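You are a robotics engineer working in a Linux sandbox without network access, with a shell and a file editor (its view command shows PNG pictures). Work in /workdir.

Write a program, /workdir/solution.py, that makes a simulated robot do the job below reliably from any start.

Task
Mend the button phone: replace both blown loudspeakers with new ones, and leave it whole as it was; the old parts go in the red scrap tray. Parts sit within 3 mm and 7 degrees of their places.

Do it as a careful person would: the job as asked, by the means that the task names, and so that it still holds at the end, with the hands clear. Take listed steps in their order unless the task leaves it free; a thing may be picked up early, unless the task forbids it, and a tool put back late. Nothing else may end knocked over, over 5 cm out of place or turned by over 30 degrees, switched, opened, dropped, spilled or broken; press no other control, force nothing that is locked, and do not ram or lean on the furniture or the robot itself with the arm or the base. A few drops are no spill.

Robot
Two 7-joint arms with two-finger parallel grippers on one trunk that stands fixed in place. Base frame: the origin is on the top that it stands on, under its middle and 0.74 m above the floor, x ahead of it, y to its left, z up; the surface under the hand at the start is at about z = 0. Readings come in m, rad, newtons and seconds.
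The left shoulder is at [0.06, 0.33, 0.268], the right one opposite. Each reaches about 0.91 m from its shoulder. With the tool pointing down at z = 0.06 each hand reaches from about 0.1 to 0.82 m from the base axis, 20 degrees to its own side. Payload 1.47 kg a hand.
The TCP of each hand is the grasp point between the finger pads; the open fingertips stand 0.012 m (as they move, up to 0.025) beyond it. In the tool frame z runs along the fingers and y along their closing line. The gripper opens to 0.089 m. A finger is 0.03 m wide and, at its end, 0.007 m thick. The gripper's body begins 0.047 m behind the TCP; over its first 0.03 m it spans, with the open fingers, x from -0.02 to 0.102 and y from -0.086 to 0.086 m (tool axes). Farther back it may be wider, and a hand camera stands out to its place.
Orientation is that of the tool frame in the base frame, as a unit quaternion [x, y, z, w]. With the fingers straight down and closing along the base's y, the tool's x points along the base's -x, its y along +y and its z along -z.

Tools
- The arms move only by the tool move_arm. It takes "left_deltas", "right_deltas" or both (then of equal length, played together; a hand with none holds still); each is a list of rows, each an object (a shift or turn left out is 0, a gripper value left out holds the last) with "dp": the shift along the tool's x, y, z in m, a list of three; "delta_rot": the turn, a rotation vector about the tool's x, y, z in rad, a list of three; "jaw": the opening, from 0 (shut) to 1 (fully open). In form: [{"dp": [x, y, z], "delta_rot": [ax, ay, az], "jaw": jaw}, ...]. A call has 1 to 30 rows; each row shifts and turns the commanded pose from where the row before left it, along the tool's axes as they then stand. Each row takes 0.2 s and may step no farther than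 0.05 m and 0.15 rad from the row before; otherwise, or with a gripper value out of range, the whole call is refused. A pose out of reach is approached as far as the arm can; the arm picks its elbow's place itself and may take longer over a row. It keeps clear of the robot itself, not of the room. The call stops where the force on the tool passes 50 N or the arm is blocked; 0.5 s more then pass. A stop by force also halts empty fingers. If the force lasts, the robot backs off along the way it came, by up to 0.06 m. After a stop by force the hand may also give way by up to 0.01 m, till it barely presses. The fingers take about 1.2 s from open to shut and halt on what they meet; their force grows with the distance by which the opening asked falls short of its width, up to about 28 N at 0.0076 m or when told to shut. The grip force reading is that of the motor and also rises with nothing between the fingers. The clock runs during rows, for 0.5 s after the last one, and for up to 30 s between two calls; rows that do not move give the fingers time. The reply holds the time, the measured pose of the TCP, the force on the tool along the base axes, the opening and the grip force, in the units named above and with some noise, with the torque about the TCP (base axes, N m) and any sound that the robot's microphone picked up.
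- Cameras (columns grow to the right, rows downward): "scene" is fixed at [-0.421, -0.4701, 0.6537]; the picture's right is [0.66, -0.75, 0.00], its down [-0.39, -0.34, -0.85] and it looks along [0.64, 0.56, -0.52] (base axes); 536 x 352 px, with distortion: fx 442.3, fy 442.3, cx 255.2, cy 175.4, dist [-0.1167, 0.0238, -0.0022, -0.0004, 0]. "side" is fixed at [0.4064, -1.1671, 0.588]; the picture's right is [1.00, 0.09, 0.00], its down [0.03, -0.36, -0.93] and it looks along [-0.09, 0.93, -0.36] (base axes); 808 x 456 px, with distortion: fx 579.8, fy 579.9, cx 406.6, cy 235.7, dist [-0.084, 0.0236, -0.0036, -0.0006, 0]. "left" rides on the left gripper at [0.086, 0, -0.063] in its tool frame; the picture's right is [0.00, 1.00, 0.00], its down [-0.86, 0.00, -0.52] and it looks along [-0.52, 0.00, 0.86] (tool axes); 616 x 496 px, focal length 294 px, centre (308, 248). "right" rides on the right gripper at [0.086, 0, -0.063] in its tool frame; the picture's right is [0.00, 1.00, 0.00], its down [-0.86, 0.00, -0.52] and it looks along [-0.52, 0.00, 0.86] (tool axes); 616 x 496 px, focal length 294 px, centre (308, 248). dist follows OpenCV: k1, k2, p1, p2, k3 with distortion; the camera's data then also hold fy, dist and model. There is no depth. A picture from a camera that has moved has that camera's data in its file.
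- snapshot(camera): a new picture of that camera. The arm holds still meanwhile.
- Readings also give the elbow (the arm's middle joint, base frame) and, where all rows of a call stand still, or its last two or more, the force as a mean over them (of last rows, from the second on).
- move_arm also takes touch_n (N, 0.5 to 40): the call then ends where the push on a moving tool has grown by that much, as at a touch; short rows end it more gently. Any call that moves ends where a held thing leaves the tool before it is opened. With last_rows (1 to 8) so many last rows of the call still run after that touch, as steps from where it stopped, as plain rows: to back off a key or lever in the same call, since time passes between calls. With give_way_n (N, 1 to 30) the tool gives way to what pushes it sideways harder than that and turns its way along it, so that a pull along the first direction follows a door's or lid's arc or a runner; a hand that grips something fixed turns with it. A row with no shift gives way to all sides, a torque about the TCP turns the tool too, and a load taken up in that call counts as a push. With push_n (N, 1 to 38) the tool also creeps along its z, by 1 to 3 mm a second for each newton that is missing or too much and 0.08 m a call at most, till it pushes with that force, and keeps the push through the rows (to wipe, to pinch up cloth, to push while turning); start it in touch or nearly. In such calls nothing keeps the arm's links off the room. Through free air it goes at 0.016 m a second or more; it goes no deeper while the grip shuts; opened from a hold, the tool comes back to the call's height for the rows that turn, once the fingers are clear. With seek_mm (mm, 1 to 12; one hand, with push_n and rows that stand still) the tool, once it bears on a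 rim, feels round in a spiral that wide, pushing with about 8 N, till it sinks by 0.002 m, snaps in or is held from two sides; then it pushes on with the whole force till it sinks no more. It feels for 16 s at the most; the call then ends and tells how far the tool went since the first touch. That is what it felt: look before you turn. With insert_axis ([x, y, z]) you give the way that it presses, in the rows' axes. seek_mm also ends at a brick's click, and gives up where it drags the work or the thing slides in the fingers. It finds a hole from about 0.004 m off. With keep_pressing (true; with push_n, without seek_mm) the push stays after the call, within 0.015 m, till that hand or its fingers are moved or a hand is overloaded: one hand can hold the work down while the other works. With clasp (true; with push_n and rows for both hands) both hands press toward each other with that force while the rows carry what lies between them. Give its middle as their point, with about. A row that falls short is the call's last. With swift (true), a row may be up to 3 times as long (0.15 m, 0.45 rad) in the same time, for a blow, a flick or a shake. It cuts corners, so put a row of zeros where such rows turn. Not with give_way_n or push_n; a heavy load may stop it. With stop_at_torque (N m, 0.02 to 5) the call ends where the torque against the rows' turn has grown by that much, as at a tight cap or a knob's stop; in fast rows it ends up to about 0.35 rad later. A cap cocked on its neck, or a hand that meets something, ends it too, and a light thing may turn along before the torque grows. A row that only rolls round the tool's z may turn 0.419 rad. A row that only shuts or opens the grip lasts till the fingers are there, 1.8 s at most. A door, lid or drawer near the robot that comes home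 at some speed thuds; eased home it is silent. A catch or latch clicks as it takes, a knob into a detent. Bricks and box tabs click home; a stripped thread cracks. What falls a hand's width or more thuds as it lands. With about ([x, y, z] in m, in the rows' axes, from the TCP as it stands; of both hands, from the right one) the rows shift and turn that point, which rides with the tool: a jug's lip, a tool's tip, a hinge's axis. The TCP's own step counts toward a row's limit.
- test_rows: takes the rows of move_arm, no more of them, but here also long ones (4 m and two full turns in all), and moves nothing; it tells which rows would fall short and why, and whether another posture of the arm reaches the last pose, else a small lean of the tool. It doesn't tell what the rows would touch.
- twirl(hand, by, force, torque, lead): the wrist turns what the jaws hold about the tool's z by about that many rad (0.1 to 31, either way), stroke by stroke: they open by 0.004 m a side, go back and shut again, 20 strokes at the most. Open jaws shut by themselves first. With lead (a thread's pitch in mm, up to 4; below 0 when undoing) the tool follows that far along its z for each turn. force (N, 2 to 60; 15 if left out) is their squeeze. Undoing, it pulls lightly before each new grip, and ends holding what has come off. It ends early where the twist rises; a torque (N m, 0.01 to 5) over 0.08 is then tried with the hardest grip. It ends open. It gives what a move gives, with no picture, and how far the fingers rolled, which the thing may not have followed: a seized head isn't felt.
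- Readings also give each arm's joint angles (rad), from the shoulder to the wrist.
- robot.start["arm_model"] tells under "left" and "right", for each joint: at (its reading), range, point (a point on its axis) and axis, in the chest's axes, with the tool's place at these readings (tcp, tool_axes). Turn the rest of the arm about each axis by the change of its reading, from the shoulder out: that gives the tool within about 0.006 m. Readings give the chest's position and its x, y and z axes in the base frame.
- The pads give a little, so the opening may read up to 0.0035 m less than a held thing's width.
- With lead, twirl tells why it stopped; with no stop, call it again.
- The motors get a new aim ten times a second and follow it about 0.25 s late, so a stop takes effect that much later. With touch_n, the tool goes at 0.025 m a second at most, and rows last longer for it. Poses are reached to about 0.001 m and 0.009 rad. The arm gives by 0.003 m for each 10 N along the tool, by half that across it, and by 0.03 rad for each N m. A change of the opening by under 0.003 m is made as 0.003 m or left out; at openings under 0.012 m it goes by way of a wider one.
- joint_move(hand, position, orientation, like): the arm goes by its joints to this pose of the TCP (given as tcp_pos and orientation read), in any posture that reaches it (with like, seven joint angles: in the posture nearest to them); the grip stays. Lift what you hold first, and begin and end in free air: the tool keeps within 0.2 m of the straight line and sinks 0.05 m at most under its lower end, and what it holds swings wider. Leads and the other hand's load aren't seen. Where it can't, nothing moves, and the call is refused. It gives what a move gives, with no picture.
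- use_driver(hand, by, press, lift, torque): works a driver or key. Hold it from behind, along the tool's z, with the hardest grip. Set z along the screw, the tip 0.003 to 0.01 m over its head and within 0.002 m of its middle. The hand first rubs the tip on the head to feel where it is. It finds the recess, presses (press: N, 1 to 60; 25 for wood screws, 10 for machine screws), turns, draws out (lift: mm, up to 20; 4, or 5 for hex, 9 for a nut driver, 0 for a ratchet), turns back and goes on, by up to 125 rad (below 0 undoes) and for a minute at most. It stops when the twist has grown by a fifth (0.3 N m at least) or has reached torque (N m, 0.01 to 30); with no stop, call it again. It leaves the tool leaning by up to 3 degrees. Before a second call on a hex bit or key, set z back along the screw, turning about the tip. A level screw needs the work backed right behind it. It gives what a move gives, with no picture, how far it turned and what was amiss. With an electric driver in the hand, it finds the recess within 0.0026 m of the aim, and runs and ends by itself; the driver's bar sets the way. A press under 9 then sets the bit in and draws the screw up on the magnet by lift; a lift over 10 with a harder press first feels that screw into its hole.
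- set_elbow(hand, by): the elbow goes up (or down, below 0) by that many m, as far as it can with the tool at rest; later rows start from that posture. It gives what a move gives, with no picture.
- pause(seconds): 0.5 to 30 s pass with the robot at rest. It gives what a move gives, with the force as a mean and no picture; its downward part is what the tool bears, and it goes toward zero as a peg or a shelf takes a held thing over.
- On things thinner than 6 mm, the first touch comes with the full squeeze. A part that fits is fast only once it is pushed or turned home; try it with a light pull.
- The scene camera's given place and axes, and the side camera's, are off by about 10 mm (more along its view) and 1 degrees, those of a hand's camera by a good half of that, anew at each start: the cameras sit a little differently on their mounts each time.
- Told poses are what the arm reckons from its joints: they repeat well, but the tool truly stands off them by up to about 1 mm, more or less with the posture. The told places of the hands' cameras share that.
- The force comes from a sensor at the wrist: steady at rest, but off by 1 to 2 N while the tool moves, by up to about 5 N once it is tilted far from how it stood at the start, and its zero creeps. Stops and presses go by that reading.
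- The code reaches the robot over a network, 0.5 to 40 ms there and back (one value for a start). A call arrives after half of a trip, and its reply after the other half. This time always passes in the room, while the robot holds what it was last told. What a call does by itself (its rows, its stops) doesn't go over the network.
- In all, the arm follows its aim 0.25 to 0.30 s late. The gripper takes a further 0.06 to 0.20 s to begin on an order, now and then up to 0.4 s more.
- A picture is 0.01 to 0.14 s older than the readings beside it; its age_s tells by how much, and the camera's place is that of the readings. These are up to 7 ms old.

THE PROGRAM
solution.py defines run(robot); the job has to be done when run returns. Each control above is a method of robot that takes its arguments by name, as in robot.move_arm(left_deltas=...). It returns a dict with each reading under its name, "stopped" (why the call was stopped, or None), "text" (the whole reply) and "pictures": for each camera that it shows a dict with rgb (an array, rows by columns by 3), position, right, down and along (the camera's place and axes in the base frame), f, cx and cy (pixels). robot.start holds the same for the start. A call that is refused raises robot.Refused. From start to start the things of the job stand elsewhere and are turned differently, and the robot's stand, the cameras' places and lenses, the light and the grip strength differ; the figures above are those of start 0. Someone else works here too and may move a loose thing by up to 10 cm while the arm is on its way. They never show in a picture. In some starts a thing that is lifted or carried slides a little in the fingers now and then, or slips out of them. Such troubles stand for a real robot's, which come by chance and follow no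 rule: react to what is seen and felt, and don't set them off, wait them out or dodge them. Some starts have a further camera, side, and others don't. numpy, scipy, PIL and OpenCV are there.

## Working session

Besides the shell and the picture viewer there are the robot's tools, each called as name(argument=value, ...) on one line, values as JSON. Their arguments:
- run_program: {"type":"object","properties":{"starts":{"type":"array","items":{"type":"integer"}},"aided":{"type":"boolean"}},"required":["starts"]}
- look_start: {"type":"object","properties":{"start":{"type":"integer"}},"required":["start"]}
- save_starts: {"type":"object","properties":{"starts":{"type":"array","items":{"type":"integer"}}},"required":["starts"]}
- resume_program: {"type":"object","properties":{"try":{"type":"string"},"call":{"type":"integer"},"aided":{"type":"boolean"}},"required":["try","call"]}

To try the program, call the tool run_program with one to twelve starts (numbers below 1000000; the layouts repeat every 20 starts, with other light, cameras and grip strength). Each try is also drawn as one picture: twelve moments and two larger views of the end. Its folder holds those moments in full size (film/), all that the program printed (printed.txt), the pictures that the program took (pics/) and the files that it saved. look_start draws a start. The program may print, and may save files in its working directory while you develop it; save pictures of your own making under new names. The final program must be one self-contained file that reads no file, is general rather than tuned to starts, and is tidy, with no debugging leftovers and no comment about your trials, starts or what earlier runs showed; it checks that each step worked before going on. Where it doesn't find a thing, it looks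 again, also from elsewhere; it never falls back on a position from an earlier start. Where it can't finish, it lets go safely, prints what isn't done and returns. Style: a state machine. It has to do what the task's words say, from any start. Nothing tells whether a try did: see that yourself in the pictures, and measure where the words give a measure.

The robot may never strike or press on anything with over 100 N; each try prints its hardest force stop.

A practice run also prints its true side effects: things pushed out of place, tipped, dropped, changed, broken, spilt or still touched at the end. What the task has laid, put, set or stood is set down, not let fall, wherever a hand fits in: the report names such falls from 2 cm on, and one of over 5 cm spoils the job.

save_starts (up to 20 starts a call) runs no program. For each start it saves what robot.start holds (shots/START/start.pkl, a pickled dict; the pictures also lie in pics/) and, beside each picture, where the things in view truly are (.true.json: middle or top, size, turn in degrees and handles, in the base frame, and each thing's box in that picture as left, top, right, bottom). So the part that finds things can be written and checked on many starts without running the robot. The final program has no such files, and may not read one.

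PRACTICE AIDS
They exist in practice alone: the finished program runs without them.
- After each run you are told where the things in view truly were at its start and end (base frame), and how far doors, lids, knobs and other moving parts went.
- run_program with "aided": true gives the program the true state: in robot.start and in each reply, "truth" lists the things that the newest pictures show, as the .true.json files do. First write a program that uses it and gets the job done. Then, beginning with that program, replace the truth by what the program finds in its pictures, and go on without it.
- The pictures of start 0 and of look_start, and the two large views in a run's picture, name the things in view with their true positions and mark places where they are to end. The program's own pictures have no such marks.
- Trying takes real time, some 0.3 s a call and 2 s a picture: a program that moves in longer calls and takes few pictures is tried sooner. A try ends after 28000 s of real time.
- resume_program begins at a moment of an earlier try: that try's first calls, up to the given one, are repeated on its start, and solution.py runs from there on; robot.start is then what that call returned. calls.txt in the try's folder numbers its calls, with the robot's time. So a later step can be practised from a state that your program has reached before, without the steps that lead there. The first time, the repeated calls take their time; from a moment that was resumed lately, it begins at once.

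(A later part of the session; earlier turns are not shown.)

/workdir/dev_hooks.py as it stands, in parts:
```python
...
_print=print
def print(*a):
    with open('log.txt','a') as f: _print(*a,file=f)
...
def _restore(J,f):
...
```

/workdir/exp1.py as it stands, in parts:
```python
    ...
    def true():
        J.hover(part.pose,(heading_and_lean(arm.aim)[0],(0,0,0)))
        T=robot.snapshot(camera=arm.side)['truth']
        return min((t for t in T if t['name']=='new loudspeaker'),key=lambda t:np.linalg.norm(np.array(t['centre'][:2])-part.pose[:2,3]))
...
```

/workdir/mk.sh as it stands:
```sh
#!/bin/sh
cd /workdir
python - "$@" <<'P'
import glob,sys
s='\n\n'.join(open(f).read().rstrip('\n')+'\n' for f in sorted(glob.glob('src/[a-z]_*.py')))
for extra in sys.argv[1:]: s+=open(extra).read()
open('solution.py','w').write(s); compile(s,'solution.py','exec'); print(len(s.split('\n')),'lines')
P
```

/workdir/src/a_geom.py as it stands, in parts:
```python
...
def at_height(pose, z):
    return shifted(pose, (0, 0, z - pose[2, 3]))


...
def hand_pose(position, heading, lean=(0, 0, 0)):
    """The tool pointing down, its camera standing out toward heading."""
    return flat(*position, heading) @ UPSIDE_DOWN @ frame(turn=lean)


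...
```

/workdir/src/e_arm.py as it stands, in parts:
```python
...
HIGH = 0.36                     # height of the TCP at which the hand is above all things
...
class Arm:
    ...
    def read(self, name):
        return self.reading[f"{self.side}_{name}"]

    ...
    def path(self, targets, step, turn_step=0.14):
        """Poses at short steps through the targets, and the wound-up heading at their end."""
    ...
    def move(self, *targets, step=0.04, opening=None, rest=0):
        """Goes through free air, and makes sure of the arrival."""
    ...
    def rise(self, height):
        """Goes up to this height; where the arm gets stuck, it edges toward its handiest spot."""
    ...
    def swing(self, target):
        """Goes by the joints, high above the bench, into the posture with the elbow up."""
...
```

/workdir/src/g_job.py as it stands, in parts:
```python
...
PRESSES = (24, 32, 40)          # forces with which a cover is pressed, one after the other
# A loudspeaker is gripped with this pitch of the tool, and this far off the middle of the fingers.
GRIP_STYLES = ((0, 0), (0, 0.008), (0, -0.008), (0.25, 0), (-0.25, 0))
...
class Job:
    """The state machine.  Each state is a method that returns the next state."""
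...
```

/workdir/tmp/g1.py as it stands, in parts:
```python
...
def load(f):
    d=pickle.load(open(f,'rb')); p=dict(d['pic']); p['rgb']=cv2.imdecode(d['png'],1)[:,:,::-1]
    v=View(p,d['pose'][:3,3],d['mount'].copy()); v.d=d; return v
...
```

```bash
cd /workdir; for s in 56 76 96; do echo == $s; grep -v "no reach" runs/031_start$s/log.txt | sed -n '/scrap blown/,$p' | grep -v touch_n | sed -e 's/array(//g; s/loudspeaker//; s/  */ /g; s/\[ /[/g' | cut -c1-150 | head -45; done; ls runs/031_start56 | head -50
```

```text
== 56
138s scrap blown left
138s change_hands blown left
trouble: the left hand cannot scrap the blown 
138s recover blown left
143s lay_aside blown left
 look_at_grip [-0.3 -0. -20. -0. -0.1 0. ]
 set_down [280. -148. 10. 0. 0. -90.1]
done: lay aside the blown 
156s locate blown left
 look v018 [([0.175, 0.209, 0.033], -90.0, 0), ([0.281, -0.148, 0.005], -90.0, 0)]
 look v019 [([0.175, 0.209, 0.033], -90.0, 0), ([0.281, -0.148, 0.005], -90.0, 0)]
 look v020 [([0.175, 0.209, 0.033], -90.0, 0), ([0.281, -0.148, 0.005], -90.0, 0)]
 look v021 [([0.175, 0.209, 0.033], -90.0, 0), ([0.281, -0.148, 0.005], -90.0, 0)]
 look v022 [([0.175, 0.209, 0.033], -90.0, 0), ([0.281, -0.148, 0.005], -90.0, 0)]
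 look v023 [([0.175, 0.209, 0.033], -90.0, 0), ([0.281, -0.148, 0.005], -90.0, 0)]
 calibrate ([165. , -47.5, 15.7, 0. , 0. , -90. ]), [-0.3, -3.3, 5.3, 0. , 0.3, -1. ]))
 look v024 [([0.175, 0.209, 0.033], -90.0, 0), ([0.281, -0.148, 0.005], -90.0, 0)]
 recognise ([283. , -146.5, 10. , 0. , 0. , 0. ]), '', '')
185s grip blown right
193s scrap blown right
193s change_hands blown right
trouble: the right hand cannot scrap the blown 
193s recover blown right
198s lay_aside blown right
 look_at_grip [-0.4 -0. -20.2 -0. 0.1 -0. ]
 set_down [408. -84. 10. 0. 0. 89.9]
done: lay aside the blown 
210s locate blown right
 look v025 [([0.407, -0.085, 0.005], -77.0, 0)]
 recognise ([408. , -88.5, 10. , 0. , 0. , 0. ]), '', '')
221s grip blown left
231s scrap blown left
 look v026 [([0.181, -0.212, 0.052], -60.0, 1)]
 find_tray [173.2 -224.9 25. 0. 0. 90. ]
 set_down [180.2 -208.9 14. 0. 0. -0. ]
 look v027 [([0.179, -0.209, 0.009], -59.0, 0)]
done: scrap the blown 
247s locate blown left
 look v028 [([0.175, 0.209, 0.033], -90.0, 0), ([0.179, -0.209, 0.009], -59.0, 0)]
 recognise ([175.1, 208.7, 37.8, 0. , 0. , -90.1]), 'home', [0., 0., 0., 0., 0., -0.]))
251s grip blown left
258s scrap blown left
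258s change_hands blown left
trouble: the left hand cannot scrap the blown 
258s recover blown left
== 76
144s scrap blown left
 look v018 [([0.186, -0.198, 0.053], -90.0, 0)]
 find_tray [172.6 -224.4 25. 0. 0. 90. ]
 set_down [179.6 -192.4 14. 0. 0. -90. ]
 look v019 [([0.181, -0.192, 0.009], -90.0, 0)]
done: scrap the blown 
157s locate blown left
 look v020 [([0.175, 0.209, 0.033], -90.0, 0)]
 recognise ([175.1, 209.1, 38.3, 0. , 0. , -90.2]), 'home', [0., 0., 0., 0., 0., -0.]))
160s grip blown left
167s scrap blown left
167s change_hands blown left
trouble: the left hand cannot scrap the blown 
167s recover blown left
168s lay_aside blown left
 detour [[174.8, 208.9, 77.9]), [263.1, 92.5, 77.8]), [408. , -80.6, 77.9]), [408. , -80.6, 77.9])]
 set_elbow 170.4 None [-0.1 -0.1 -0. 0.1 0. 0. ]
 set_elbow 173.1 None [-0.7 0.1 0.4 -0. -0. 0.2]
 look_at_grip [-0.6 -0. -19.8 -0. 0.2 -0. ]
 set_down [408. -80. 10. 0. 0. -90.2]
done: lay aside the blown 
186s locate blown left
 look v021 [([0.409, -0.079, 0.005], -90.0, 0), ([0.181, -0.192, 0.009], -90.0, 0)]
 look v022 [([0.409, -0.079, 0.005], -90.0, 0)]
 look v023 [([0.409, -0.079, 0.005], -90.0, 0), ([0.181, -0.192, 0.009], -90.0, 0)]
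 look v024 [([0.409, -0.079, 0.005], -90.0, 0), ([0.181, -0.192, 0.009], -90.0, 0)]
 set_elbow 207.9 None [0.1 -0.2 -0. -0.2 -0.1 0.2]
 look v025 [([0.409, -0.079, 0.005], -90.0, 0), ([0.181, -0.192, 0.009], -90.0, 0)]
 look v026 [([0.409, -0.079, 0.005], -90.0, 0), ([0.181, -0.192, 0.009], -90.0, 0)]
 calibrate ([160.7, -60.1, 15.7, 0. , 0. , -89.9]), [2. , -2.2, 3.1, 0.2, -0. , -0.1]))
 look v027 [([0.409, -0.079, 0.005], -90.0, 0)]
 recognise ([416.3, -73.2, 10. , 0. , 0. , 0. ]), '', '')
215s grip blown right
trouble: the fingers missed the blown 
222s recover blown right
223s locate blown right
 look v028 [([0.487, -0.12, 0.005], -103.0, 0)]
 recognise ([487. , -114.1, 10. , 0. , 0. , 0. ]), '', '')
 look v029 [([0.487, -0.12, 0.005], -103.0, 0), ([0.181, -0.192, 0.009], -90.0, 0)]
 recognise ([492.6, -115.8, 10. , 0. , 0. , 0. ]), '', '')
228s grip blown right
235s scrap blown right
235s change_hands blown right
trouble: the right hand cannot scrap the blown 
235s recover blown right
== 96
128s scrap blown left
 look v018 [([0.179, -0.193, 0.053], -90.0, 0)]
 find_tray [176.1 -225.2 25. 0. 0. 90. ]
 set_down [183.1 -193.2 14. 0. 0. -90. ]
 look v019 [([0.183, -0.194, 0.009], -90.0, 0)]
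done: scrap the blown 
141s locate blown left
 look v020 [([0.175, 0.209, 0.033], -90.0, 0)]
 recognise ([175. , 209. , 37.4, 0. , 0. , -90.2]), 'home', [0., 0., 0., 0., 0., -0.]))
144s grip blown left
152s scrap blown left
152s change_hands blown left
trouble: the left hand cannot scrap the blown 
152s recover blown left
154s lay_aside blown left
 set_elbow 155.5 None [0.2 -0.2 -0.2 0.1 -0.1 0. ]
 set_elbow 158.2 None [0.2 0.2 -0.2 0.1 -0.1 0.1]
 look_at_grip [-0.7 -0. -20. -0. 0.1 -0. ]
 set_down [408. -56. 10. 0. 0. -90.2]
done: lay aside the blown 
171s locate blown left
 look v021 [([0.407, -0.056, 0.005], -76.0, 0), ([0.183, -0.194, 0.009], -90.0, 0)]
 look v022 [([0.407, -0.056, 0.005], -76.0, 0)]
 look v023 [([0.407, -0.056, 0.005], -76.0, 0)]
 look v024 [([0.407, -0.056, 0.005], -76.0, 0), ([0.183, -0.194, 0.009], -90.0, 0)]
 set_elbow 193.5 None [-0.1 -0.1 0.2 -0.1 0.1 0. ]
 look v025 [([0.407, -0.056, 0.005], -76.0, 0), ([0.183, -0.194, 0.009], -90.0, 0)]
 look v026 [([0.407, -0.056, 0.005], -76.0, 0), ([0.183, -0.194, 0.009], -90.0, 0)]
 calibrate ([160.2, -51.9, 14.6, 0. , 0. , -90.2]), [3.3, 0.7, -5.5, -0.3, 0.8, 0.5]))
 look v027 [([0.407, -0.056, 0.005], -76.0, 0), ([0.183, -0.194, 0.009], -90.0, 0)]
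 recognise ([410.6, -53.2, 10. , 0. , 0. , 0. ]), '', '')
201s grip blown right
209s scrap blown right
209s change_hands blown right
trouble: the right hand cannot scrap the blown 
209s recover blown right
211s lay_aside blown right
 look_at_grip [-8.5 -0. -20.4 -0. 0.1 -0. ]
 set_down [276. -152. 10. 0. 0. 89.8]
done: lay aside the blown 
224s locate blown right
 look v028 [([0.276, -0.156, 0.005], -1.0, 0), ([0.183, -0.194, 0.009], -90.0, 0)]
 recognise ([276., -158., 10., 0., 0., 0.]), '', '')
236s grip blown left
244s scrap blown left
calls.txt
film
film.png
log.txt
pics
posture.txt
printed.txt
solution.py
state0798.pkl
state1028.pkl
state1272.pkl
state1558.pkl
state2103.pkl
state2470.pkl
state2773.pkl
state3102.pkl
state3444.pkl
state3853.pkl
state4419.pkl
v001.pkl
v002.pkl
v003.pkl
v004.pkl
v005.pkl
v006.pkl
v007.pkl
v008.pkl
v009.pkl
v010.pkl
v011.pkl
v012.pkl
v013.pkl
v014.pkl
v015.pkl
v016.pkl
v017.pkl
v018.pkl
v019.pkl
v020.pkl
v021.pkl
v022.pkl
v023.pkl
v024.pkl
v025.pkl
v026.pkl
v027.pkl
v028.pkl
v029.pkl
v030.pkl
v031.pkl
```

View /workdir/shots/16/pics/000_scene.png

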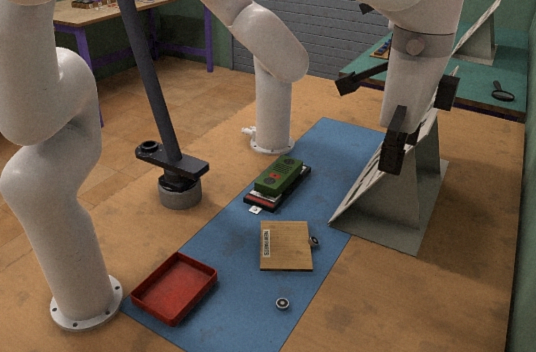

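```bash
cd /workdir; grep -n "^.*127\.[0-9]" runs/031_start56/calls.txt | head -5; sed -n 1,3p runs/031_start56/calls.txt | cut -c1-200; grep -n " r " runs/031_start56/posture.txt | head -3; cat > tmp/q2.py <<'EOF'

def run(robot):
    J=Job(robot); _restore(J,'/workdir/runs/031_start56/state1272.pkl')
    a,b=J.arms
    a.rise(0.2); a.swing(a.handy); a.move(hand_pose((0.27,-0.12,0.11),-np.pi/2))
    def t(x,y,z,h,lean=(0,0,0)):
        tg=hand_pose((x,y,z),np.radians(h),lean)
        rows=a.rows(a.path([at_height(tg,0.08),tg],0.1,0.4)[0])
        return robot.test_rows(left_deltas=rows)['text']
    first_=True
    for az in (-0.6,-1.2,-1.6,-0.2):
        spot=b.shoulder+0.38*np.array([np.cos(az),np.sin(az)])
        try: b.swing(hand_pose((*spot,HIGH),az+2.3))
        except Exception as e: _print(az,e); continue
        _print('az',az,np.round(np.degrees(b.read('joint angles'))),b.read('elbow'))
        for h in (-90,0,-45):
            line=''
            for x,y in ((0.2,-0.19),(0.175,-0.19),(0.15,-0.19),(0.2,-0.225),(0.175,-0.225),(0.15,-0.225),(0.2,-0.26),(0.175,-0.26)):
                tx=t(x,y,0.033,h); ok='fall short' not in tx
                if not ok and first_: _print(tx[:700]); first_=False
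                line+='+' if ok else '.'
            _print('   h',h,line)
EOF
./mk.sh dev_hooks.py tmp/q2.py; awk '$0~/12[67]\.[0-9]/' runs/031_start56/calls.txt | cut -c1-100
```

```text
88:88 127.2 s move_arm
89:89 127.3 s test_rows
1 1.4 s move_arm
2 2.1 s move_arm
3 3.8 s joint_move
2:2.1 r move [463  10 360] az 40 j [  31   11   11   82   -2   87 -138] elbow [ 145 -268  546]
3:30.3 r move [ 330 -180  360] az 29 j [  61  -10  -36  104    8  112 -153] elbow [  81 -356  564]
47:167.4 r move [163 -49  90] az 70 j [ 52 -20  19 161  10  38 -28] elbow [  15 -361  561]
1786 lines
87 126.3 s move_arm
88 127.2 s move_arm
89 127.3 s test_rows
```

resume_program(try="031_start56", call=88, aided=true)

```text
start 56: the program ran to its end; ended at 148 s after 105 calls; force stops 0; side effects: none; picture: runs/032_start56/film.png
truly, at the start (base frame, m): new loudspeaker middle [0.333, 0.015, 0.01], turned -157.0 degrees; new loudspeaker middle [0.353, -0.153, 0.005], turned 105.0 degrees; button phone body middle [0.175, 0.16, 0.024], turned -90.0 degrees; green back cover middle [0.175, 0.16, 0.038], turned -90.0 degrees; red scrap tray top [0.175, -0.225, 0.004], turned -90.0 degrees; button phone leaflet middle [0.426, 0.297, 0.133], turned -89.0 degrees; spares board middle [0.286, -0.017, 0.004], turned -60.0 degrees
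truly, at the end (base frame, m): new loudspeaker middle [0.333, 0.015, 0.01], turned -157.0 degrees; new loudspeaker middle [0.353, -0.153, 0.005], turned 105.0 degrees; thick phone battery middle [0.413, -0.003, 0.006], turned -90.0 degrees; button phone body middle [0.175, 0.16, 0.024], turned -90.0 degrees; green back cover middle [0.164, -0.047, 0.008], turned -90.0 degrees; red scrap tray top [0.175, -0.225, 0.004], turned -90.0 degrees; spares board middle [0.286, -0.017, 0.004], turned -60.0 degrees; red scrap tray middle [0.175, -0.225, 0.013], turned -90.0 degrees; mug middle [0.59, -0.46, 0.048], turned 50.0 degrees; button phone leaflet middle [0.426, 0.297, 0.133], turned -89.0 degrees
az -0.6 [ -31.  -19.   -3.  114.   -1.   84. -131.] [0.0201, -0.309, 0.5621]
left hand would fall short: row 2, 3 (row 2: the arm would meet the other arm; short by 0.012 m and 0.0 rad; no clear posture reaches the last pose from here; it does with the tool turned by [-0.192, -0.192, 0.0] rad about the base axes)
   h -90 ++.+....
   h 0 ++.+..+.
   h -45 +..+....
az -1.2 [ -65.  -19.   -3.  114.   -1.   85. -131.] [0.0391, -0.291, 0.5619]
   h -90 ++......
   h 0 ++......
   h -45 ++......
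az -1.6 [ -88.  -19.   -3.  114.   -1.   85. -131.] [0.055, -0.2848, 0.562]
   h -90 ++++....
   h 0 ++++....
   h -45 ++++....
az -0.2 [  -8.  -19.   -3.  114.   -1.   85. -131.] [0.017, -0.3269, 0.563]
   h -90 +++++.++
   h 0 +++++.++
   h -45 ++.+....
```

```bash
cd /workdir; cat > tmp/q2.py <<'EOF'

def run(robot):
    J=Job(robot); _restore(J,'/workdir/runs/031_start56/state1272.pkl')
    a,b=J.arms
    a.rise(0.2); a.swing(a.handy); a.move(hand_pose((0.27,-0.12,0.11),-np.pi/2))
    def t(x,y,z,h,lean=(0,0,0)):
        tg=hand_pose((x,y,z),np.radians(h),lean)
        rows=a.rows(a.path([at_height(tg,0.08),tg,at_height(tg,0.115)],0.1,0.4)[0])
        return robot.test_rows(left_deltas=rows)['text']
    for az,rad in ((0,0.46),(0.2,0.5),(-0.15,0.46),(0,0.3)):
        spot=b.shoulder+rad*np.array([np.cos(az),np.sin(az)])
        try: b.swing(hand_pose((*spot,HIGH),az+2.3))
        except Exception as e: _print(az,e); continue
        _print('az',az,rad,np.round(np.degrees(b.read('joint angles'))),b.read('elbow'))
        for h in (-90,0,-45,-135):
            line=''
            for x,y in ((0.195,-0.19),(0.175,-0.19),(0.155,-0.19),(0.195,-0.225),(0.175,-0.225),(0.155,-0.225),(0.195,-0.26),(0.175,-0.26)):
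                tx=t(x,y,0.033,h); ok='fall short' not in tx
                line+='+' if ok else '.'
            _print('   h',h,line)
EOF
./mk.sh dev_hooks.py tmp/q2.py; cat truth.py | head -30; python - <<'EOF'
import json,glob
for s in range(20):
    d={}
    for f in glob.glob(f'/workdir/shots/{s}/pics/*.true.json'):
        j=json.load(open(f))
        for t in (j if isinstance(j,list) else j.get('things',[])):
            d[t['name']]=t
    o=[]
    for k,t in d.items():
        if 'tray' in k or 'body' in k or 'leaflet' in k:
            o.append((k[-7:],[round(v,3) for v in (t.get('centre') or t.get('middle') or t.get('top'))[:2]],t.get('yaw')))
    print(s,sorted(o))
EOF
```

```text
1784 lines
import json,glob
def truth(s):
    d={}
    for f in glob.glob(f'shots/{s}/pics/*.true.json'):
        for t in json.load(open(f))['things']:
            if 'centre' in t: d[(t['name'],tuple(t['centre']))]=t
    return [d[k] for k in sorted(d)]
if __name__=='__main__':
    for s in range(20):
        print(s,' | '.join(f"{t['name'].split()[-1][:5]} {t['centre']} {t['yaw']:.0f}"+(f" tilt{t['tilt']}" if t['tilt'] else '') for t in truth(s) if 'cover' not in t['name']))
0 [('ap tray', [0.275, -0.225], -90.0), ('leaflet', [0.638, 0.102], -96.0), ('ne body', [0.275, 0.16], -90.0)]
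1 [('ap tray', [0.275, -0.225], -90.0), ('leaflet', [0.525, 0.102], -94.0), ('ne body', [0.275, 0.16], -90.0)]
2 [('ap tray', [0.275, -0.225], -90.0), ('leaflet', [0.507, 0.29], -86.0), ('ne body', [0.275, 0.16], -90.0)]
3 [('ap tray', [0.495, -0.389], -45.0), ('leaflet', [0.413, -0.024], -42.0), ('ne body', [0.223, -0.117], -45.0)]
4 [('ap tray', [0.275, -0.225], -90.0), ('leaflet', [0.547, 0.257], -88.0), ('ne body', [0.275, 0.16], -90.0)]
5 [('ap tray', [0.275, -0.225], -90.0), ('leaflet', [0.644, 0.233], -91.0), ('ne body', [0.275, 0.16], -90.0)]
6 [('ap tray', [0.275, -0.225], -90.0), ('leaflet', [0.563, 0.054], -97.0), ('ne body', [0.275, 0.16], -90.0)]
7 [('ap tray', [0.275, -0.225], -90.0), ('leaflet', [0.616, 0.135], -100.0), ('ne body', [0.275, 0.16], -90.0)]
8 [('ap tray', [0.275, -0.225], -90.0), ('leaflet', [0.597, 0.113], -88.0), ('ne body', [0.275, 0.16], -90.0)]
9 [('ap tray', [0.275, -0.225], -90.0), ('leaflet', [0.548, 0.24], -73.0), ('ne body', [0.275, 0.16], -90.0)]
10 [('ap tray', [0.275, -0.225], -90.0), ('leaflet', [0.511, 0.062], -97.0), ('ne body', [0.275, 0.16], -90.0)]
11 [('ap tray', [0.275, -0.225], -90.0), ('leaflet', [0.605, 0.138], -107.0), ('ne body', [0.275, 0.16], -90.0)]
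12 [('ap tray', [0.275, -0.225], -90.0), ('leaflet', [0.516, 0.041], -98.0), ('ne body', [0.275, 0.16], -90.0)]
13 [('ap tray', [0.225, -0.275], -90.0), ('leaflet', [0.501, 0.225], -79.0), ('ne body', [0.225, 0.11], -90.0)]
14 [('ap tray', [0.275, -0.225], -90.0), ('leaflet', [0.629, 0.181], -90.0), ('ne body', [0.275, 0.16], -90.0)]
15 [('ap tray', [0.275, -0.225], -90.0), ('leaflet', [0.588, 0.273], -89.0), ('ne body', [0.275, 0.16], -90.0)]
16 [('ap tray', [0.175, -0.225], -90.0), ('leaflet', [0.426, 0.297], -89.0), ('ne body', [0.175, 0.16], -90.0)]
17 [('ap tray', [0.275, -0.225], -90.0), ('leaflet', [0.517, 0.091], -98.0), ('ne body', [0.275, 0.16], -90.0)]
18 [('ap tray', [0.225, -0.225], -90.0), ('leaflet', [0.547, 0.143], -104.0), ('ne body', [0.225, 0.16], -90.0)]
19 [('ap tray', [0.275, -0.225], -90.0), ('leaflet', [0.51, 0.07], -89.0), ('ne body', [0.275, 0.16], -90.0)]
```

resume_program(try="031_start56", call=88, aided=true)

```text
start 56: the program ran to its end; ended at 148 s after 137 calls; force stops 0; side effects: none; picture: runs/033_start56/film.png
truly, at the start (base frame, m): new loudspeaker middle [0.333, 0.015, 0.01], turned -157.0 degrees; new loudspeaker middle [0.353, -0.153, 0.005], turned 105.0 degrees; button phone body middle [0.175, 0.16, 0.024], turned -90.0 degrees; green back cover middle [0.175, 0.16, 0.038], turned -90.0 degrees; red scrap tray top [0.175, -0.225, 0.004], turned -90.0 degrees; button phone leaflet middle [0.426, 0.297, 0.133], turned -89.0 degrees; spares board middle [0.286, -0.017, 0.004], turned -60.0 degrees
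truly, at the end (base frame, m): new loudspeaker middle [0.333, 0.015, 0.01], turned -157.0 degrees; new loudspeaker middle [0.353, -0.153, 0.005], turned 105.0 degrees; thick phone battery middle [0.413, -0.003, 0.006], turned -90.0 degrees; button phone body middle [0.175, 0.16, 0.024], turned -90.0 degrees; grey inner cover middle [0.052, 0.111, 0.007], turned 0.0 degrees; green back cover middle [0.164, -0.047, 0.008], turned -90.0 degrees; blown loudspeaker middle [0.175, 0.209, 0.033], turned -90.0 degrees; blown loudspeaker middle [0.175, 0.111, 0.033], turned -90.0 degrees; red scrap tray top [0.175, -0.225, 0.004], turned -90.0 degrees; spares board middle [0.286, -0.017, 0.004], turned -60.0 degrees; red scrap tray middle [0.175, -0.225, 0.013], turned -90.0 degrees; mug middle [0.59, -0.46, 0.048], turned 50.0 degrees; button phone leaflet middle [0.426, 0.297, 0.133], turned -89.0 degrees
az 0 0.46 [  -2.   -3.    2.   99.    0.   85. -132.] [0.0961, -0.3299, 0.5639]
   h -90 +++++.+.
   h 0 ++++++++
   h -45 ++++....
   h -135 ++......
az 0.2 0.5 [   4.    5.    8.   90.   -1.   85. -131.] [0.135, -0.3168, 0.5559]
   h -90 +++++.+.
   h 0 +++++.++
   h -45 ++++....
   h -135 ++......
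az -0.15 0.46 [  -6.   -3.   -2.   99.   -0.   84. -132.] [0.094, -0.336, 0.564]
   h -90 +++++.+.
   h 0 +++++.++
   h -45 ++.+....
   h -135 ++......
az 0 0.3 [   1.  -34.   -1.  126.   -1.   88. -131.] [-0.0601, -0.3339, 0.5399]
   h -90 +++++.+.
   h 0 ++++++++
   h -45 ++++....
   h -135 ++......
```

```bash
cd /workdir; cat > tmp/q2.py <<'EOF'

def run(robot):
    J=Job(robot); _restore(J,'/workdir/runs/031_start56/state1272.pkl')
    a,b=J.arms
    a.rise(0.2); a.swing(a.handy); a.move(hand_pose((0.27,-0.12,0.11),-np.pi/2))
    def t(x,y,z,h,lean=(0,0,0)):
        tg=hand_pose((x,y,z),np.radians(h),lean)
        rows=a.rows(a.path([at_height(tg,0.08),tg,at_height(tg,0.115)],0.1,0.4)[0])
        return robot.test_rows(left_deltas=rows)['text']
    for az,rad,j1 in ((-0.6,0.38,0),(-0.6,0.38,0.3),(-0.6,0.38,0.7)):
        spot=b.shoulder+rad*np.array([np.cos(az),np.sin(az)])
        target=hand_pose((*spot,HIGH),az+2.3)
        try:
            b.reading=robot.joint_move(hand='right',position=target[:3,3].tolist(),like=[j1,-0.3,az-j1,2.0,0,1.45,-2.3],orientation=Rotation.from_matrix(target[:3,:3]).as_quat().tolist())
        except Exception as e: _print(az,e); continue
        _print('az',az,rad,j1,np.round(np.degrees(b.read('joint angles'))),b.read('elbow'))
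        for h in (-90,0,-45,-135):
            line=''
            for x,y in ((0.195,-0.19),(0.175,-0.19),(0.155,-0.19),(0.195,-0.225),(0.175,-0.225),(0.155,-0.225),(0.195,-0.26),(0.175,-0.26)):
                tx=t(x,y,0.033,h); ok='fall short' not in tx
                line+='+' if ok else '.'
            _print('   h',h,line)
EOF
./mk.sh dev_hooks.py tmp/q2.py
```

```text
1786 lines
```

resume_program(try="031_start56", call=88, aided=true)

```text
start 56: the program ran to its end; ended at 144 s after 104 calls; force stops 0; side effects: none; picture: runs/034_start56/film.png
truly, at the start (base frame, m): new loudspeaker middle [0.333, 0.015, 0.01], turned -157.0 degrees; new loudspeaker middle [0.353, -0.153, 0.005], turned 105.0 degrees; button phone body middle [0.175, 0.16, 0.024], turned -90.0 degrees; green back cover middle [0.175, 0.16, 0.038], turned -90.0 degrees; red scrap tray top [0.175, -0.225, 0.004], turned -90.0 degrees; button phone leaflet middle [0.426, 0.297, 0.133], turned -89.0 degrees; spares board middle [0.286, -0.017, 0.004], turned -60.0 degrees
truly, at the end (base frame, m): new loudspeaker middle [0.333, 0.015, 0.01], turned -157.0 degrees; new loudspeaker middle [0.353, -0.153, 0.005], turned 105.0 degrees; thick phone battery middle [0.413, -0.003, 0.006], turned -90.0 degrees; button phone body middle [0.175, 0.16, 0.024], turned -90.0 degrees; grey inner cover middle [0.052, 0.111, 0.007], turned 0.0 degrees; green back cover middle [0.164, -0.047, 0.008], turned -90.0 degrees; blown loudspeaker middle [0.175, 0.209, 0.033], turned -90.0 degrees; blown loudspeaker middle [0.175, 0.111, 0.033], turned -90.0 degrees; spares board middle [0.286, -0.017, 0.004], turned -60.0 degrees; red scrap tray middle [0.175,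 -0.225, 0.013], turned -90.0 degrees; mug middle [0.59, -0.46, 0.048], turned 50.0 degrees; button phone leaflet middle [0.426, 0.297, 0.133], turned -89.0 degrees
az -0.6 0.38 0 [  -0.  -21.  -27.  114.  -10.   85. -123.] [-0.0039, -0.3531, 0.5582]
   h -90 +++++.++
   h 0 ++++++++
   h -45 ++++....
   h -135 ++......
az -0.6 0.38 0.3 [  12.  -25.  -36.  114.  -14.   87. -118.] [-0.015, -0.3779, 0.552]
   h -90 ++++++++
   h 0 ++++++++
   h -45 ++++....
   h -135 ++......
az -0.6 0.38 0.7 [  28.  -31.  -46.  113.  -22.   89. -111.] [-0.027, -0.4181, 0.5391]
   h -90 ++++++++
   h 0 ++++++++
   h -45 ++++....
   h -135 ++......
```

```bash
cd /workdir; cat src/a_geom.py src/b_view.py src/c_fit.py
```

```text
"""Mend the button phone: open it, swap both loudspeakers, close it again.

The hand cameras find every thing by fitting a model of its top face.  A state
machine (class Job) takes one part after the other to its next place, and looks
and feels after each step whether that has worked.

Lengths are in m, angles in rad, poses are 4 x 4 matrices in the base frame.
A part's frame lies in the middle of its top face, with z up and x toward the
end that is marked in red.
"""
from contextlib import suppress
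from dataclasses import dataclass, field, replace
from functools import partial
from itertools import chain, islice, product

import cv2
import numpy as np
from scipy import ndimage, optimize
from scipy.spatial.transform import Rotation

UP = np.array([0.0, 0.0, 1.0])


class Trouble(Exception):
    """A step did not work as it should."""


class OutOfReach(Trouble):
    """The arm fell short of a pose without meeting anything."""


# ---------------------------------------------------------------- geometry

def frame(position=(0, 0, 0), turn=(0, 0, 0)):
    """The pose with this position and rotation vector."""
    pose = np.eye(4)
    pose[:3, :3] = Rotation.from_rotvec(turn).as_matrix()
    pose[:3, 3] = position
    return pose


UPSIDE_DOWN, HALF_TURN = frame(turn=(np.pi, 0, 0)), frame(turn=(0, 0, np.pi))


def flat(x, y, z, yaw):
    """The pose of a thing that lies level."""
    return frame((x, y, z), (0, 0, yaw))


def inverse(pose):
    back = np.eye(4)
    back[:3, :3] = pose[:3, :3].T
    back[:3, 3] = -pose[:3, :3].T @ pose[:3, 3]
    return back


def apply(pose, points):
    return np.asarray(points) @ pose[:3, :3].T + pose[:3, 3]


def shifted(pose, shift):
    """The pose moved along the base axes."""
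    return frame(shift) @ pose


def at_height(pose, z):
    return shifted(pose, (0, 0, z - pose[2, 3]))


def levelled(pose):
    return flat(*pose[:3, 3], yaw_of(pose))


def turn_of(pose):
    return Rotation.from_matrix(pose[:3, :3]).as_rotvec()


def yaw_of(pose):
    return np.arctan2(pose[1, 0], pose[0, 0])


def tilt_of(part):
    """How far a part is from facing up."""
    return np.arccos(np.clip(part[2, 2], -1, 1))


def lean_of(tool):
    """How far the tool is from pointing down."""
    return np.pi - tilt_of(tool)


def gap(a, b):
    """Distance and angle between two poses."""
    return np.linalg.norm(a[:3, 3] - b[:3, 3]), np.linalg.norm(turn_of(inverse(a) @ b))


def apart(a, b):
    """Level distance between two poses."""
    return np.linalg.norm(a[:2, 3] - b[:2, 3])


def within(pose, size, points, margin=0.0):
    """Whether the points lie over or under a rectangle of this size about the pose."""
    local = apply(inverse(levelled(pose)), points)[..., :2]
    return (abs(local) < np.array(size[:2]) / 2 + margin).all(axis=-1)


def distinct(poses, distance):
    """Yields the poses, but not those that lie close to an earlier one."""
    kept = []
    for pose in poses:
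        if all(apart(pose, other) > distance for other in kept):
            kept.append(pose)
            yield pose


def circle(radius, z=0.0):
    """Points on a level circle about the origin, about a millimetre apart; the last is the first."""
    angle = np.linspace(0, 2 * np.pi, int(2 * np.pi * radius / 0.001))
    return np.column_stack([radius * np.cos(angle), radius * np.sin(angle), z + 0 * angle])


def first(items):
    return next(iter(items), None)


def wrap(angle):
    return (angle + np.pi) % (2 * np.pi) - np.pi


def hand_pose(position, heading, lean=(0, 0, 0)):
    """The tool pointing down, its camera standing out toward heading."""
    return flat(*position, heading) @ UPSIDE_DOWN @ frame(turn=lean)


def heading_and_lean(pose):
    """The inverse of hand_pose."""
    axis = np.cross(-UP, pose[:3, 2])
    swing = axis / max(np.linalg.norm(axis), 1e-12) * lean_of(pose)
    upright = frame(turn=-swing) @ pose
    return yaw_of(upright), upright[:3, :3].T @ swing
# ---------------------------------------------------------------- pictures

CAMERA_PITCH = 0.5439
CAMERA_MOUNT = frame((0.086, 0, -0.063), (0, -CAMERA_PITCH, 0)) @ frame(turn=(0, 0, np.pi / 2))


def is_mat(r, g, b):
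    return (b > 1.2 * r) & (b > g) & (b > 50)


def is_wood(r, g, b):
    return (r > 1.5 * b) & (r > 1.1 * g) & (r < 1.6 * g) & (r > 60)


def is_bench(r, g, b):
    return is_mat(r, g, b) | is_wood(r, g, b)


def is_edge(r, g, b):
    return ndimage.morphological_gradient(np.log([r, g, b]), (1, 3, 3)).max(axis=0) > 0.16


def is_bare(r, g, b):
    return ndimage.binary_erosion(is_bench(r, g, b) & ~is_edge(r, g, b))


def bare_patches(r, g, b):
    """Numbers the bare areas; the spares board gets a number of its own."""
    return ndimage.label(is_bare(r, g, b))[0]


def is_seam(r, g, b):
    """An edge with the bench's colours on both sides, as the spares board has it."""
    things = ndimage.binary_opening(~is_bench(r, g, b), np.ones((5, 5)))
    return is_edge(r, g, b) & ~ndimage.binary_dilation(things, iterations=6)


def is_pale(r, g, b):
    return ~is_bench(r, g, b) & (np.minimum(r, b) > 0.65 * np.maximum(r, g)) & (g > 80)


def is_metal(r, g, b):
    return (b < 1.15 * r) & (b > 0.65 * np.maximum(r, g)) & (g > 60)


def is_red(r, g, b):
    return (r > 1.9 * g) & (g < 1.6 * b) & (r > 35)


def is_brown(r, g, b):
    return (r > 1.25 * g) & (g > 1.1 * b) & (r < 2.6 * g) & (r < 125) & (g < 75)


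def channels(photo):
    return ndimage.gaussian_filter(photo, (0.8, 0.8, 0)).transpose(2, 0, 1) + 1


class View:
    """A picture of a hand camera, with the pose of the tool that carries it."""

    def __init__(self, picture, tcp, mount):
        self.rgb = np.asarray(picture["rgb"], np.float32)
        self.optics = np.array([[picture["f"], 0, picture["cx"] - 0.5],
                                [0, picture["f"], picture["cy"] - 0.5], [0, 0, 1]])
        axes = np.column_stack([picture[name] for name in ("right", "down", "along")])
        self.tool = frame(tcp, Rotation.from_matrix(axes @ CAMERA_MOUNT[:3, :3].T).as_rotvec())
        self.mount, self.masks = mount, {}

    @property
    def camera(self):
        return self.tool @ self.mount

    def project(self, points):
        rays = apply(inverse(self.camera), points) @ self.optics.T
        return rays[..., :2] / np.maximum(rays[..., 2:], 1e-3)

    def colours(self, pixels):
        """The colours at a two-dimensional array of pixels; black beyond the picture."""
        return cv2.remap(self.rgb, pixels.astype(np.float32), None, cv2.INTER_LINEAR)

    def rectified(self, centre, axes, half):
        """A plane as a picture, half steps to either side of its centre along its two axes."""
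        back = inverse(self.camera)
        plane = np.column_stack([back[:3, :3] @ axes.T, apply(back, centre - half @ axes)])
        return cv2.warpPerspective(self.rgb, self.optics @ plane, tuple(2 * half + 1),
                                   flags=cv2.INTER_LINEAR | cv2.WARP_INVERSE_MAP)

    def brightness(self, pose, radius):
        """The middling brightness along a circle about the pose."""
        points = apply(pose, circle(radius))
        return np.median(self.colours(self.project(points[None])).max(axis=2))

    def sight(self, point):
        """The direction from a point to the camera."""
        way = self.camera[:3, 3] - point
        return way / np.linalg.norm(way)

    def along_sight(self, pose, z):
        """The pose moved along the line of sight to this height."""
        sight = self.sight(pose[:3, 3])
        return shifted(pose, sight * (z - pose[2, 3]) / sight[2])

    def settled(self, pose, heights):
        """Distance is what a picture tells worst: puts a level pose at a known height near it."""
        z = min(heights, key=lambda z: abs(z - pose[2, 3]))
        close = abs(z - pose[2, 3]) < 0.004 and tilt_of(pose) < 0.1
        return self.along_sight(pose, z) if close else pose

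    def shows(self, test, points):
        """Whether these points in space pass a test of the colours; False beyond the picture."""
        pixels = np.moveaxis(self.project(points)[..., ::-1], -1, 0)
        if test not in self.masks:
            self.masks[test] = test(*channels(self.rgb))
        return ndimage.map_coordinates(self.masks[test], pixels, order=0)
# ---------------------------------------------------------------- fitting edges

PIXEL_NOISE = 0.4
# How far a pose may be off its guess: along, then about its own axes.
LEVEL = (0.01, 0.01, 0.0003, 0.001, 0.001, 0.2)
LOOSE = (0.01, 0.01, 0.01, 0.3, 0.3, 0.2)
GRIPPED = (0.004, 0.001, 0.002, 0.005, 0.1, 0.01)
MOUNT_PLAY = (0.006, 0.006, 0.006, 0.01, 0.01, 0.01)


def match_edges(model, pose, view, reach):
    """Seeks each edge point of the model within reach pixels across its edge.

    Returns the pixels found, the edge's normals, and which points were found.
    """
    pixels = view.project(apply(pose, model.points))
    along = view.project(apply(pose, model.ends)) - view.project(apply(pose, model.starts))
    normals = np.column_stack([-along[:, 1], along[:, 0]])
    normals /= np.maximum(np.linalg.norm(normals, axis=1, keepdims=True), 1e-9)
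    offsets = np.arange(-reach - 2, reach + 2.1, 0.5)
    profile = view.colours(pixels[:, None] + offsets[:, None] * normals[:, None])
    step, level, offsets = profile[:, 4:] - profile[:, :-4], profile[:, 2:-2], offsets[2:-2]
    wanted, middle = model.outside - model.inside, (model.outside + model.inside) / 2
    contrast = np.linalg.norm(wanted, axis=1, keepdims=True)
    rise = np.einsum("pkc,pc->pk", step, wanted / contrast)
    gain = np.linalg.norm(level, axis=2) / np.linalg.norm(middle, axis=1, keepdims=True)
    likely = ((rise > 0.75 * np.linalg.norm(step, axis=2)) & (rise > 0.2 * gain * contrast)
              & (gain > 0.2) & (rise == ndimage.maximum_filter1d(rise, 5, axis=1)))
    likely[:, :2] = likely[:, -2:] = False
    merit = np.where(likely, rise * np.exp(-0.5 * (offsets / reach) ** 2), 0)
    rows, peak = np.arange(len(pixels)), np.clip(merit.argmax(axis=1), 2, len(offsets) - 3)
    before, top, after = (rise[rows, peak + k] for k in (-2, 0, 2))
    fine = 0.5 * (after - before) / np.maximum(2 * top - before - after, 1e-6)
    found = pixels + (offsets[peak] + np.clip(fine, -0.5, 0.5))[:, None] * normals
    return found, normals, merit.max(axis=1) > 0


def edge_errors(model, pose, view, match):
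    found, normals, valid = match
    pixels = view.project(apply(pose, model.points[valid]))
    errors = ((pixels - found[valid]) * normals[valid]).sum(axis=1)
    if model.round:     # blur widens all light patches, which would falsify so small a size
        lighter = np.sign((model.outside - model.inside)[valid].sum(axis=1))
        errors -= lighter * (np.tanh(errors) @ lighter) / (len(errors) + 5)
    return errors


def agreement(model, pose, view):
    """The share of the model's edges that the view shows where this pose has them."""
    errors = edge_errors(model, pose, view, match_edges(model, pose, view, 2))
    return (abs(errors) < 0.9).sum() / len(model.points)


def best_change(errors, play, scale):
    """The small poses, within their play, that make the pixel errors least; outliers count little."""
    def changes(scaled):
        return [frame(six[:3], six[3:]) for six in (scaled * play).reshape(-1, 6)]

    def residuals(scaled):
        error = np.concatenate(errors(*changes(scaled)))
        softened = np.sign(error) * scale * np.sqrt(np.log1p((error / scale) ** 2))
        return np.concatenate([softened / PIXEL_NOISE, scaled])

    return changes(optimize.least_squares(residuals, np.zeros(len(play)), method="lm").x)


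def fit(model, guess, view, play, reaches):
    """The pose near the guess at which the model's edges fit the view best."""
    pose = guess
    for reach in reaches:
        match = match_edges(model, pose, view, reach)
        pose = guess @ best_change(lambda change: [edge_errors(model, guess @ change, view, match)],
                                   play, reach / 3)[0]
    return pose


def fit_mount(model, guess, views, poses):
    """Corrects the views' shared mount so that they all show the model at one pose; returns it."""
    pairs = [(view, match_edges(model, pose, view, 2)) for view, pose in zip(views, poses)]
    mount = views[0].mount

    def errors(change, mount_change):
        mount[:] = CAMERA_MOUNT @ mount_change
        return [edge_errors(model, guess @ change, *pair) for pair in pairs]

    change, mount_change = best_change(errors, LEVEL + MOUNT_PLAY, 10)
    mount[:] = CAMERA_MOUNT @ mount_change
    return guess @ change
```

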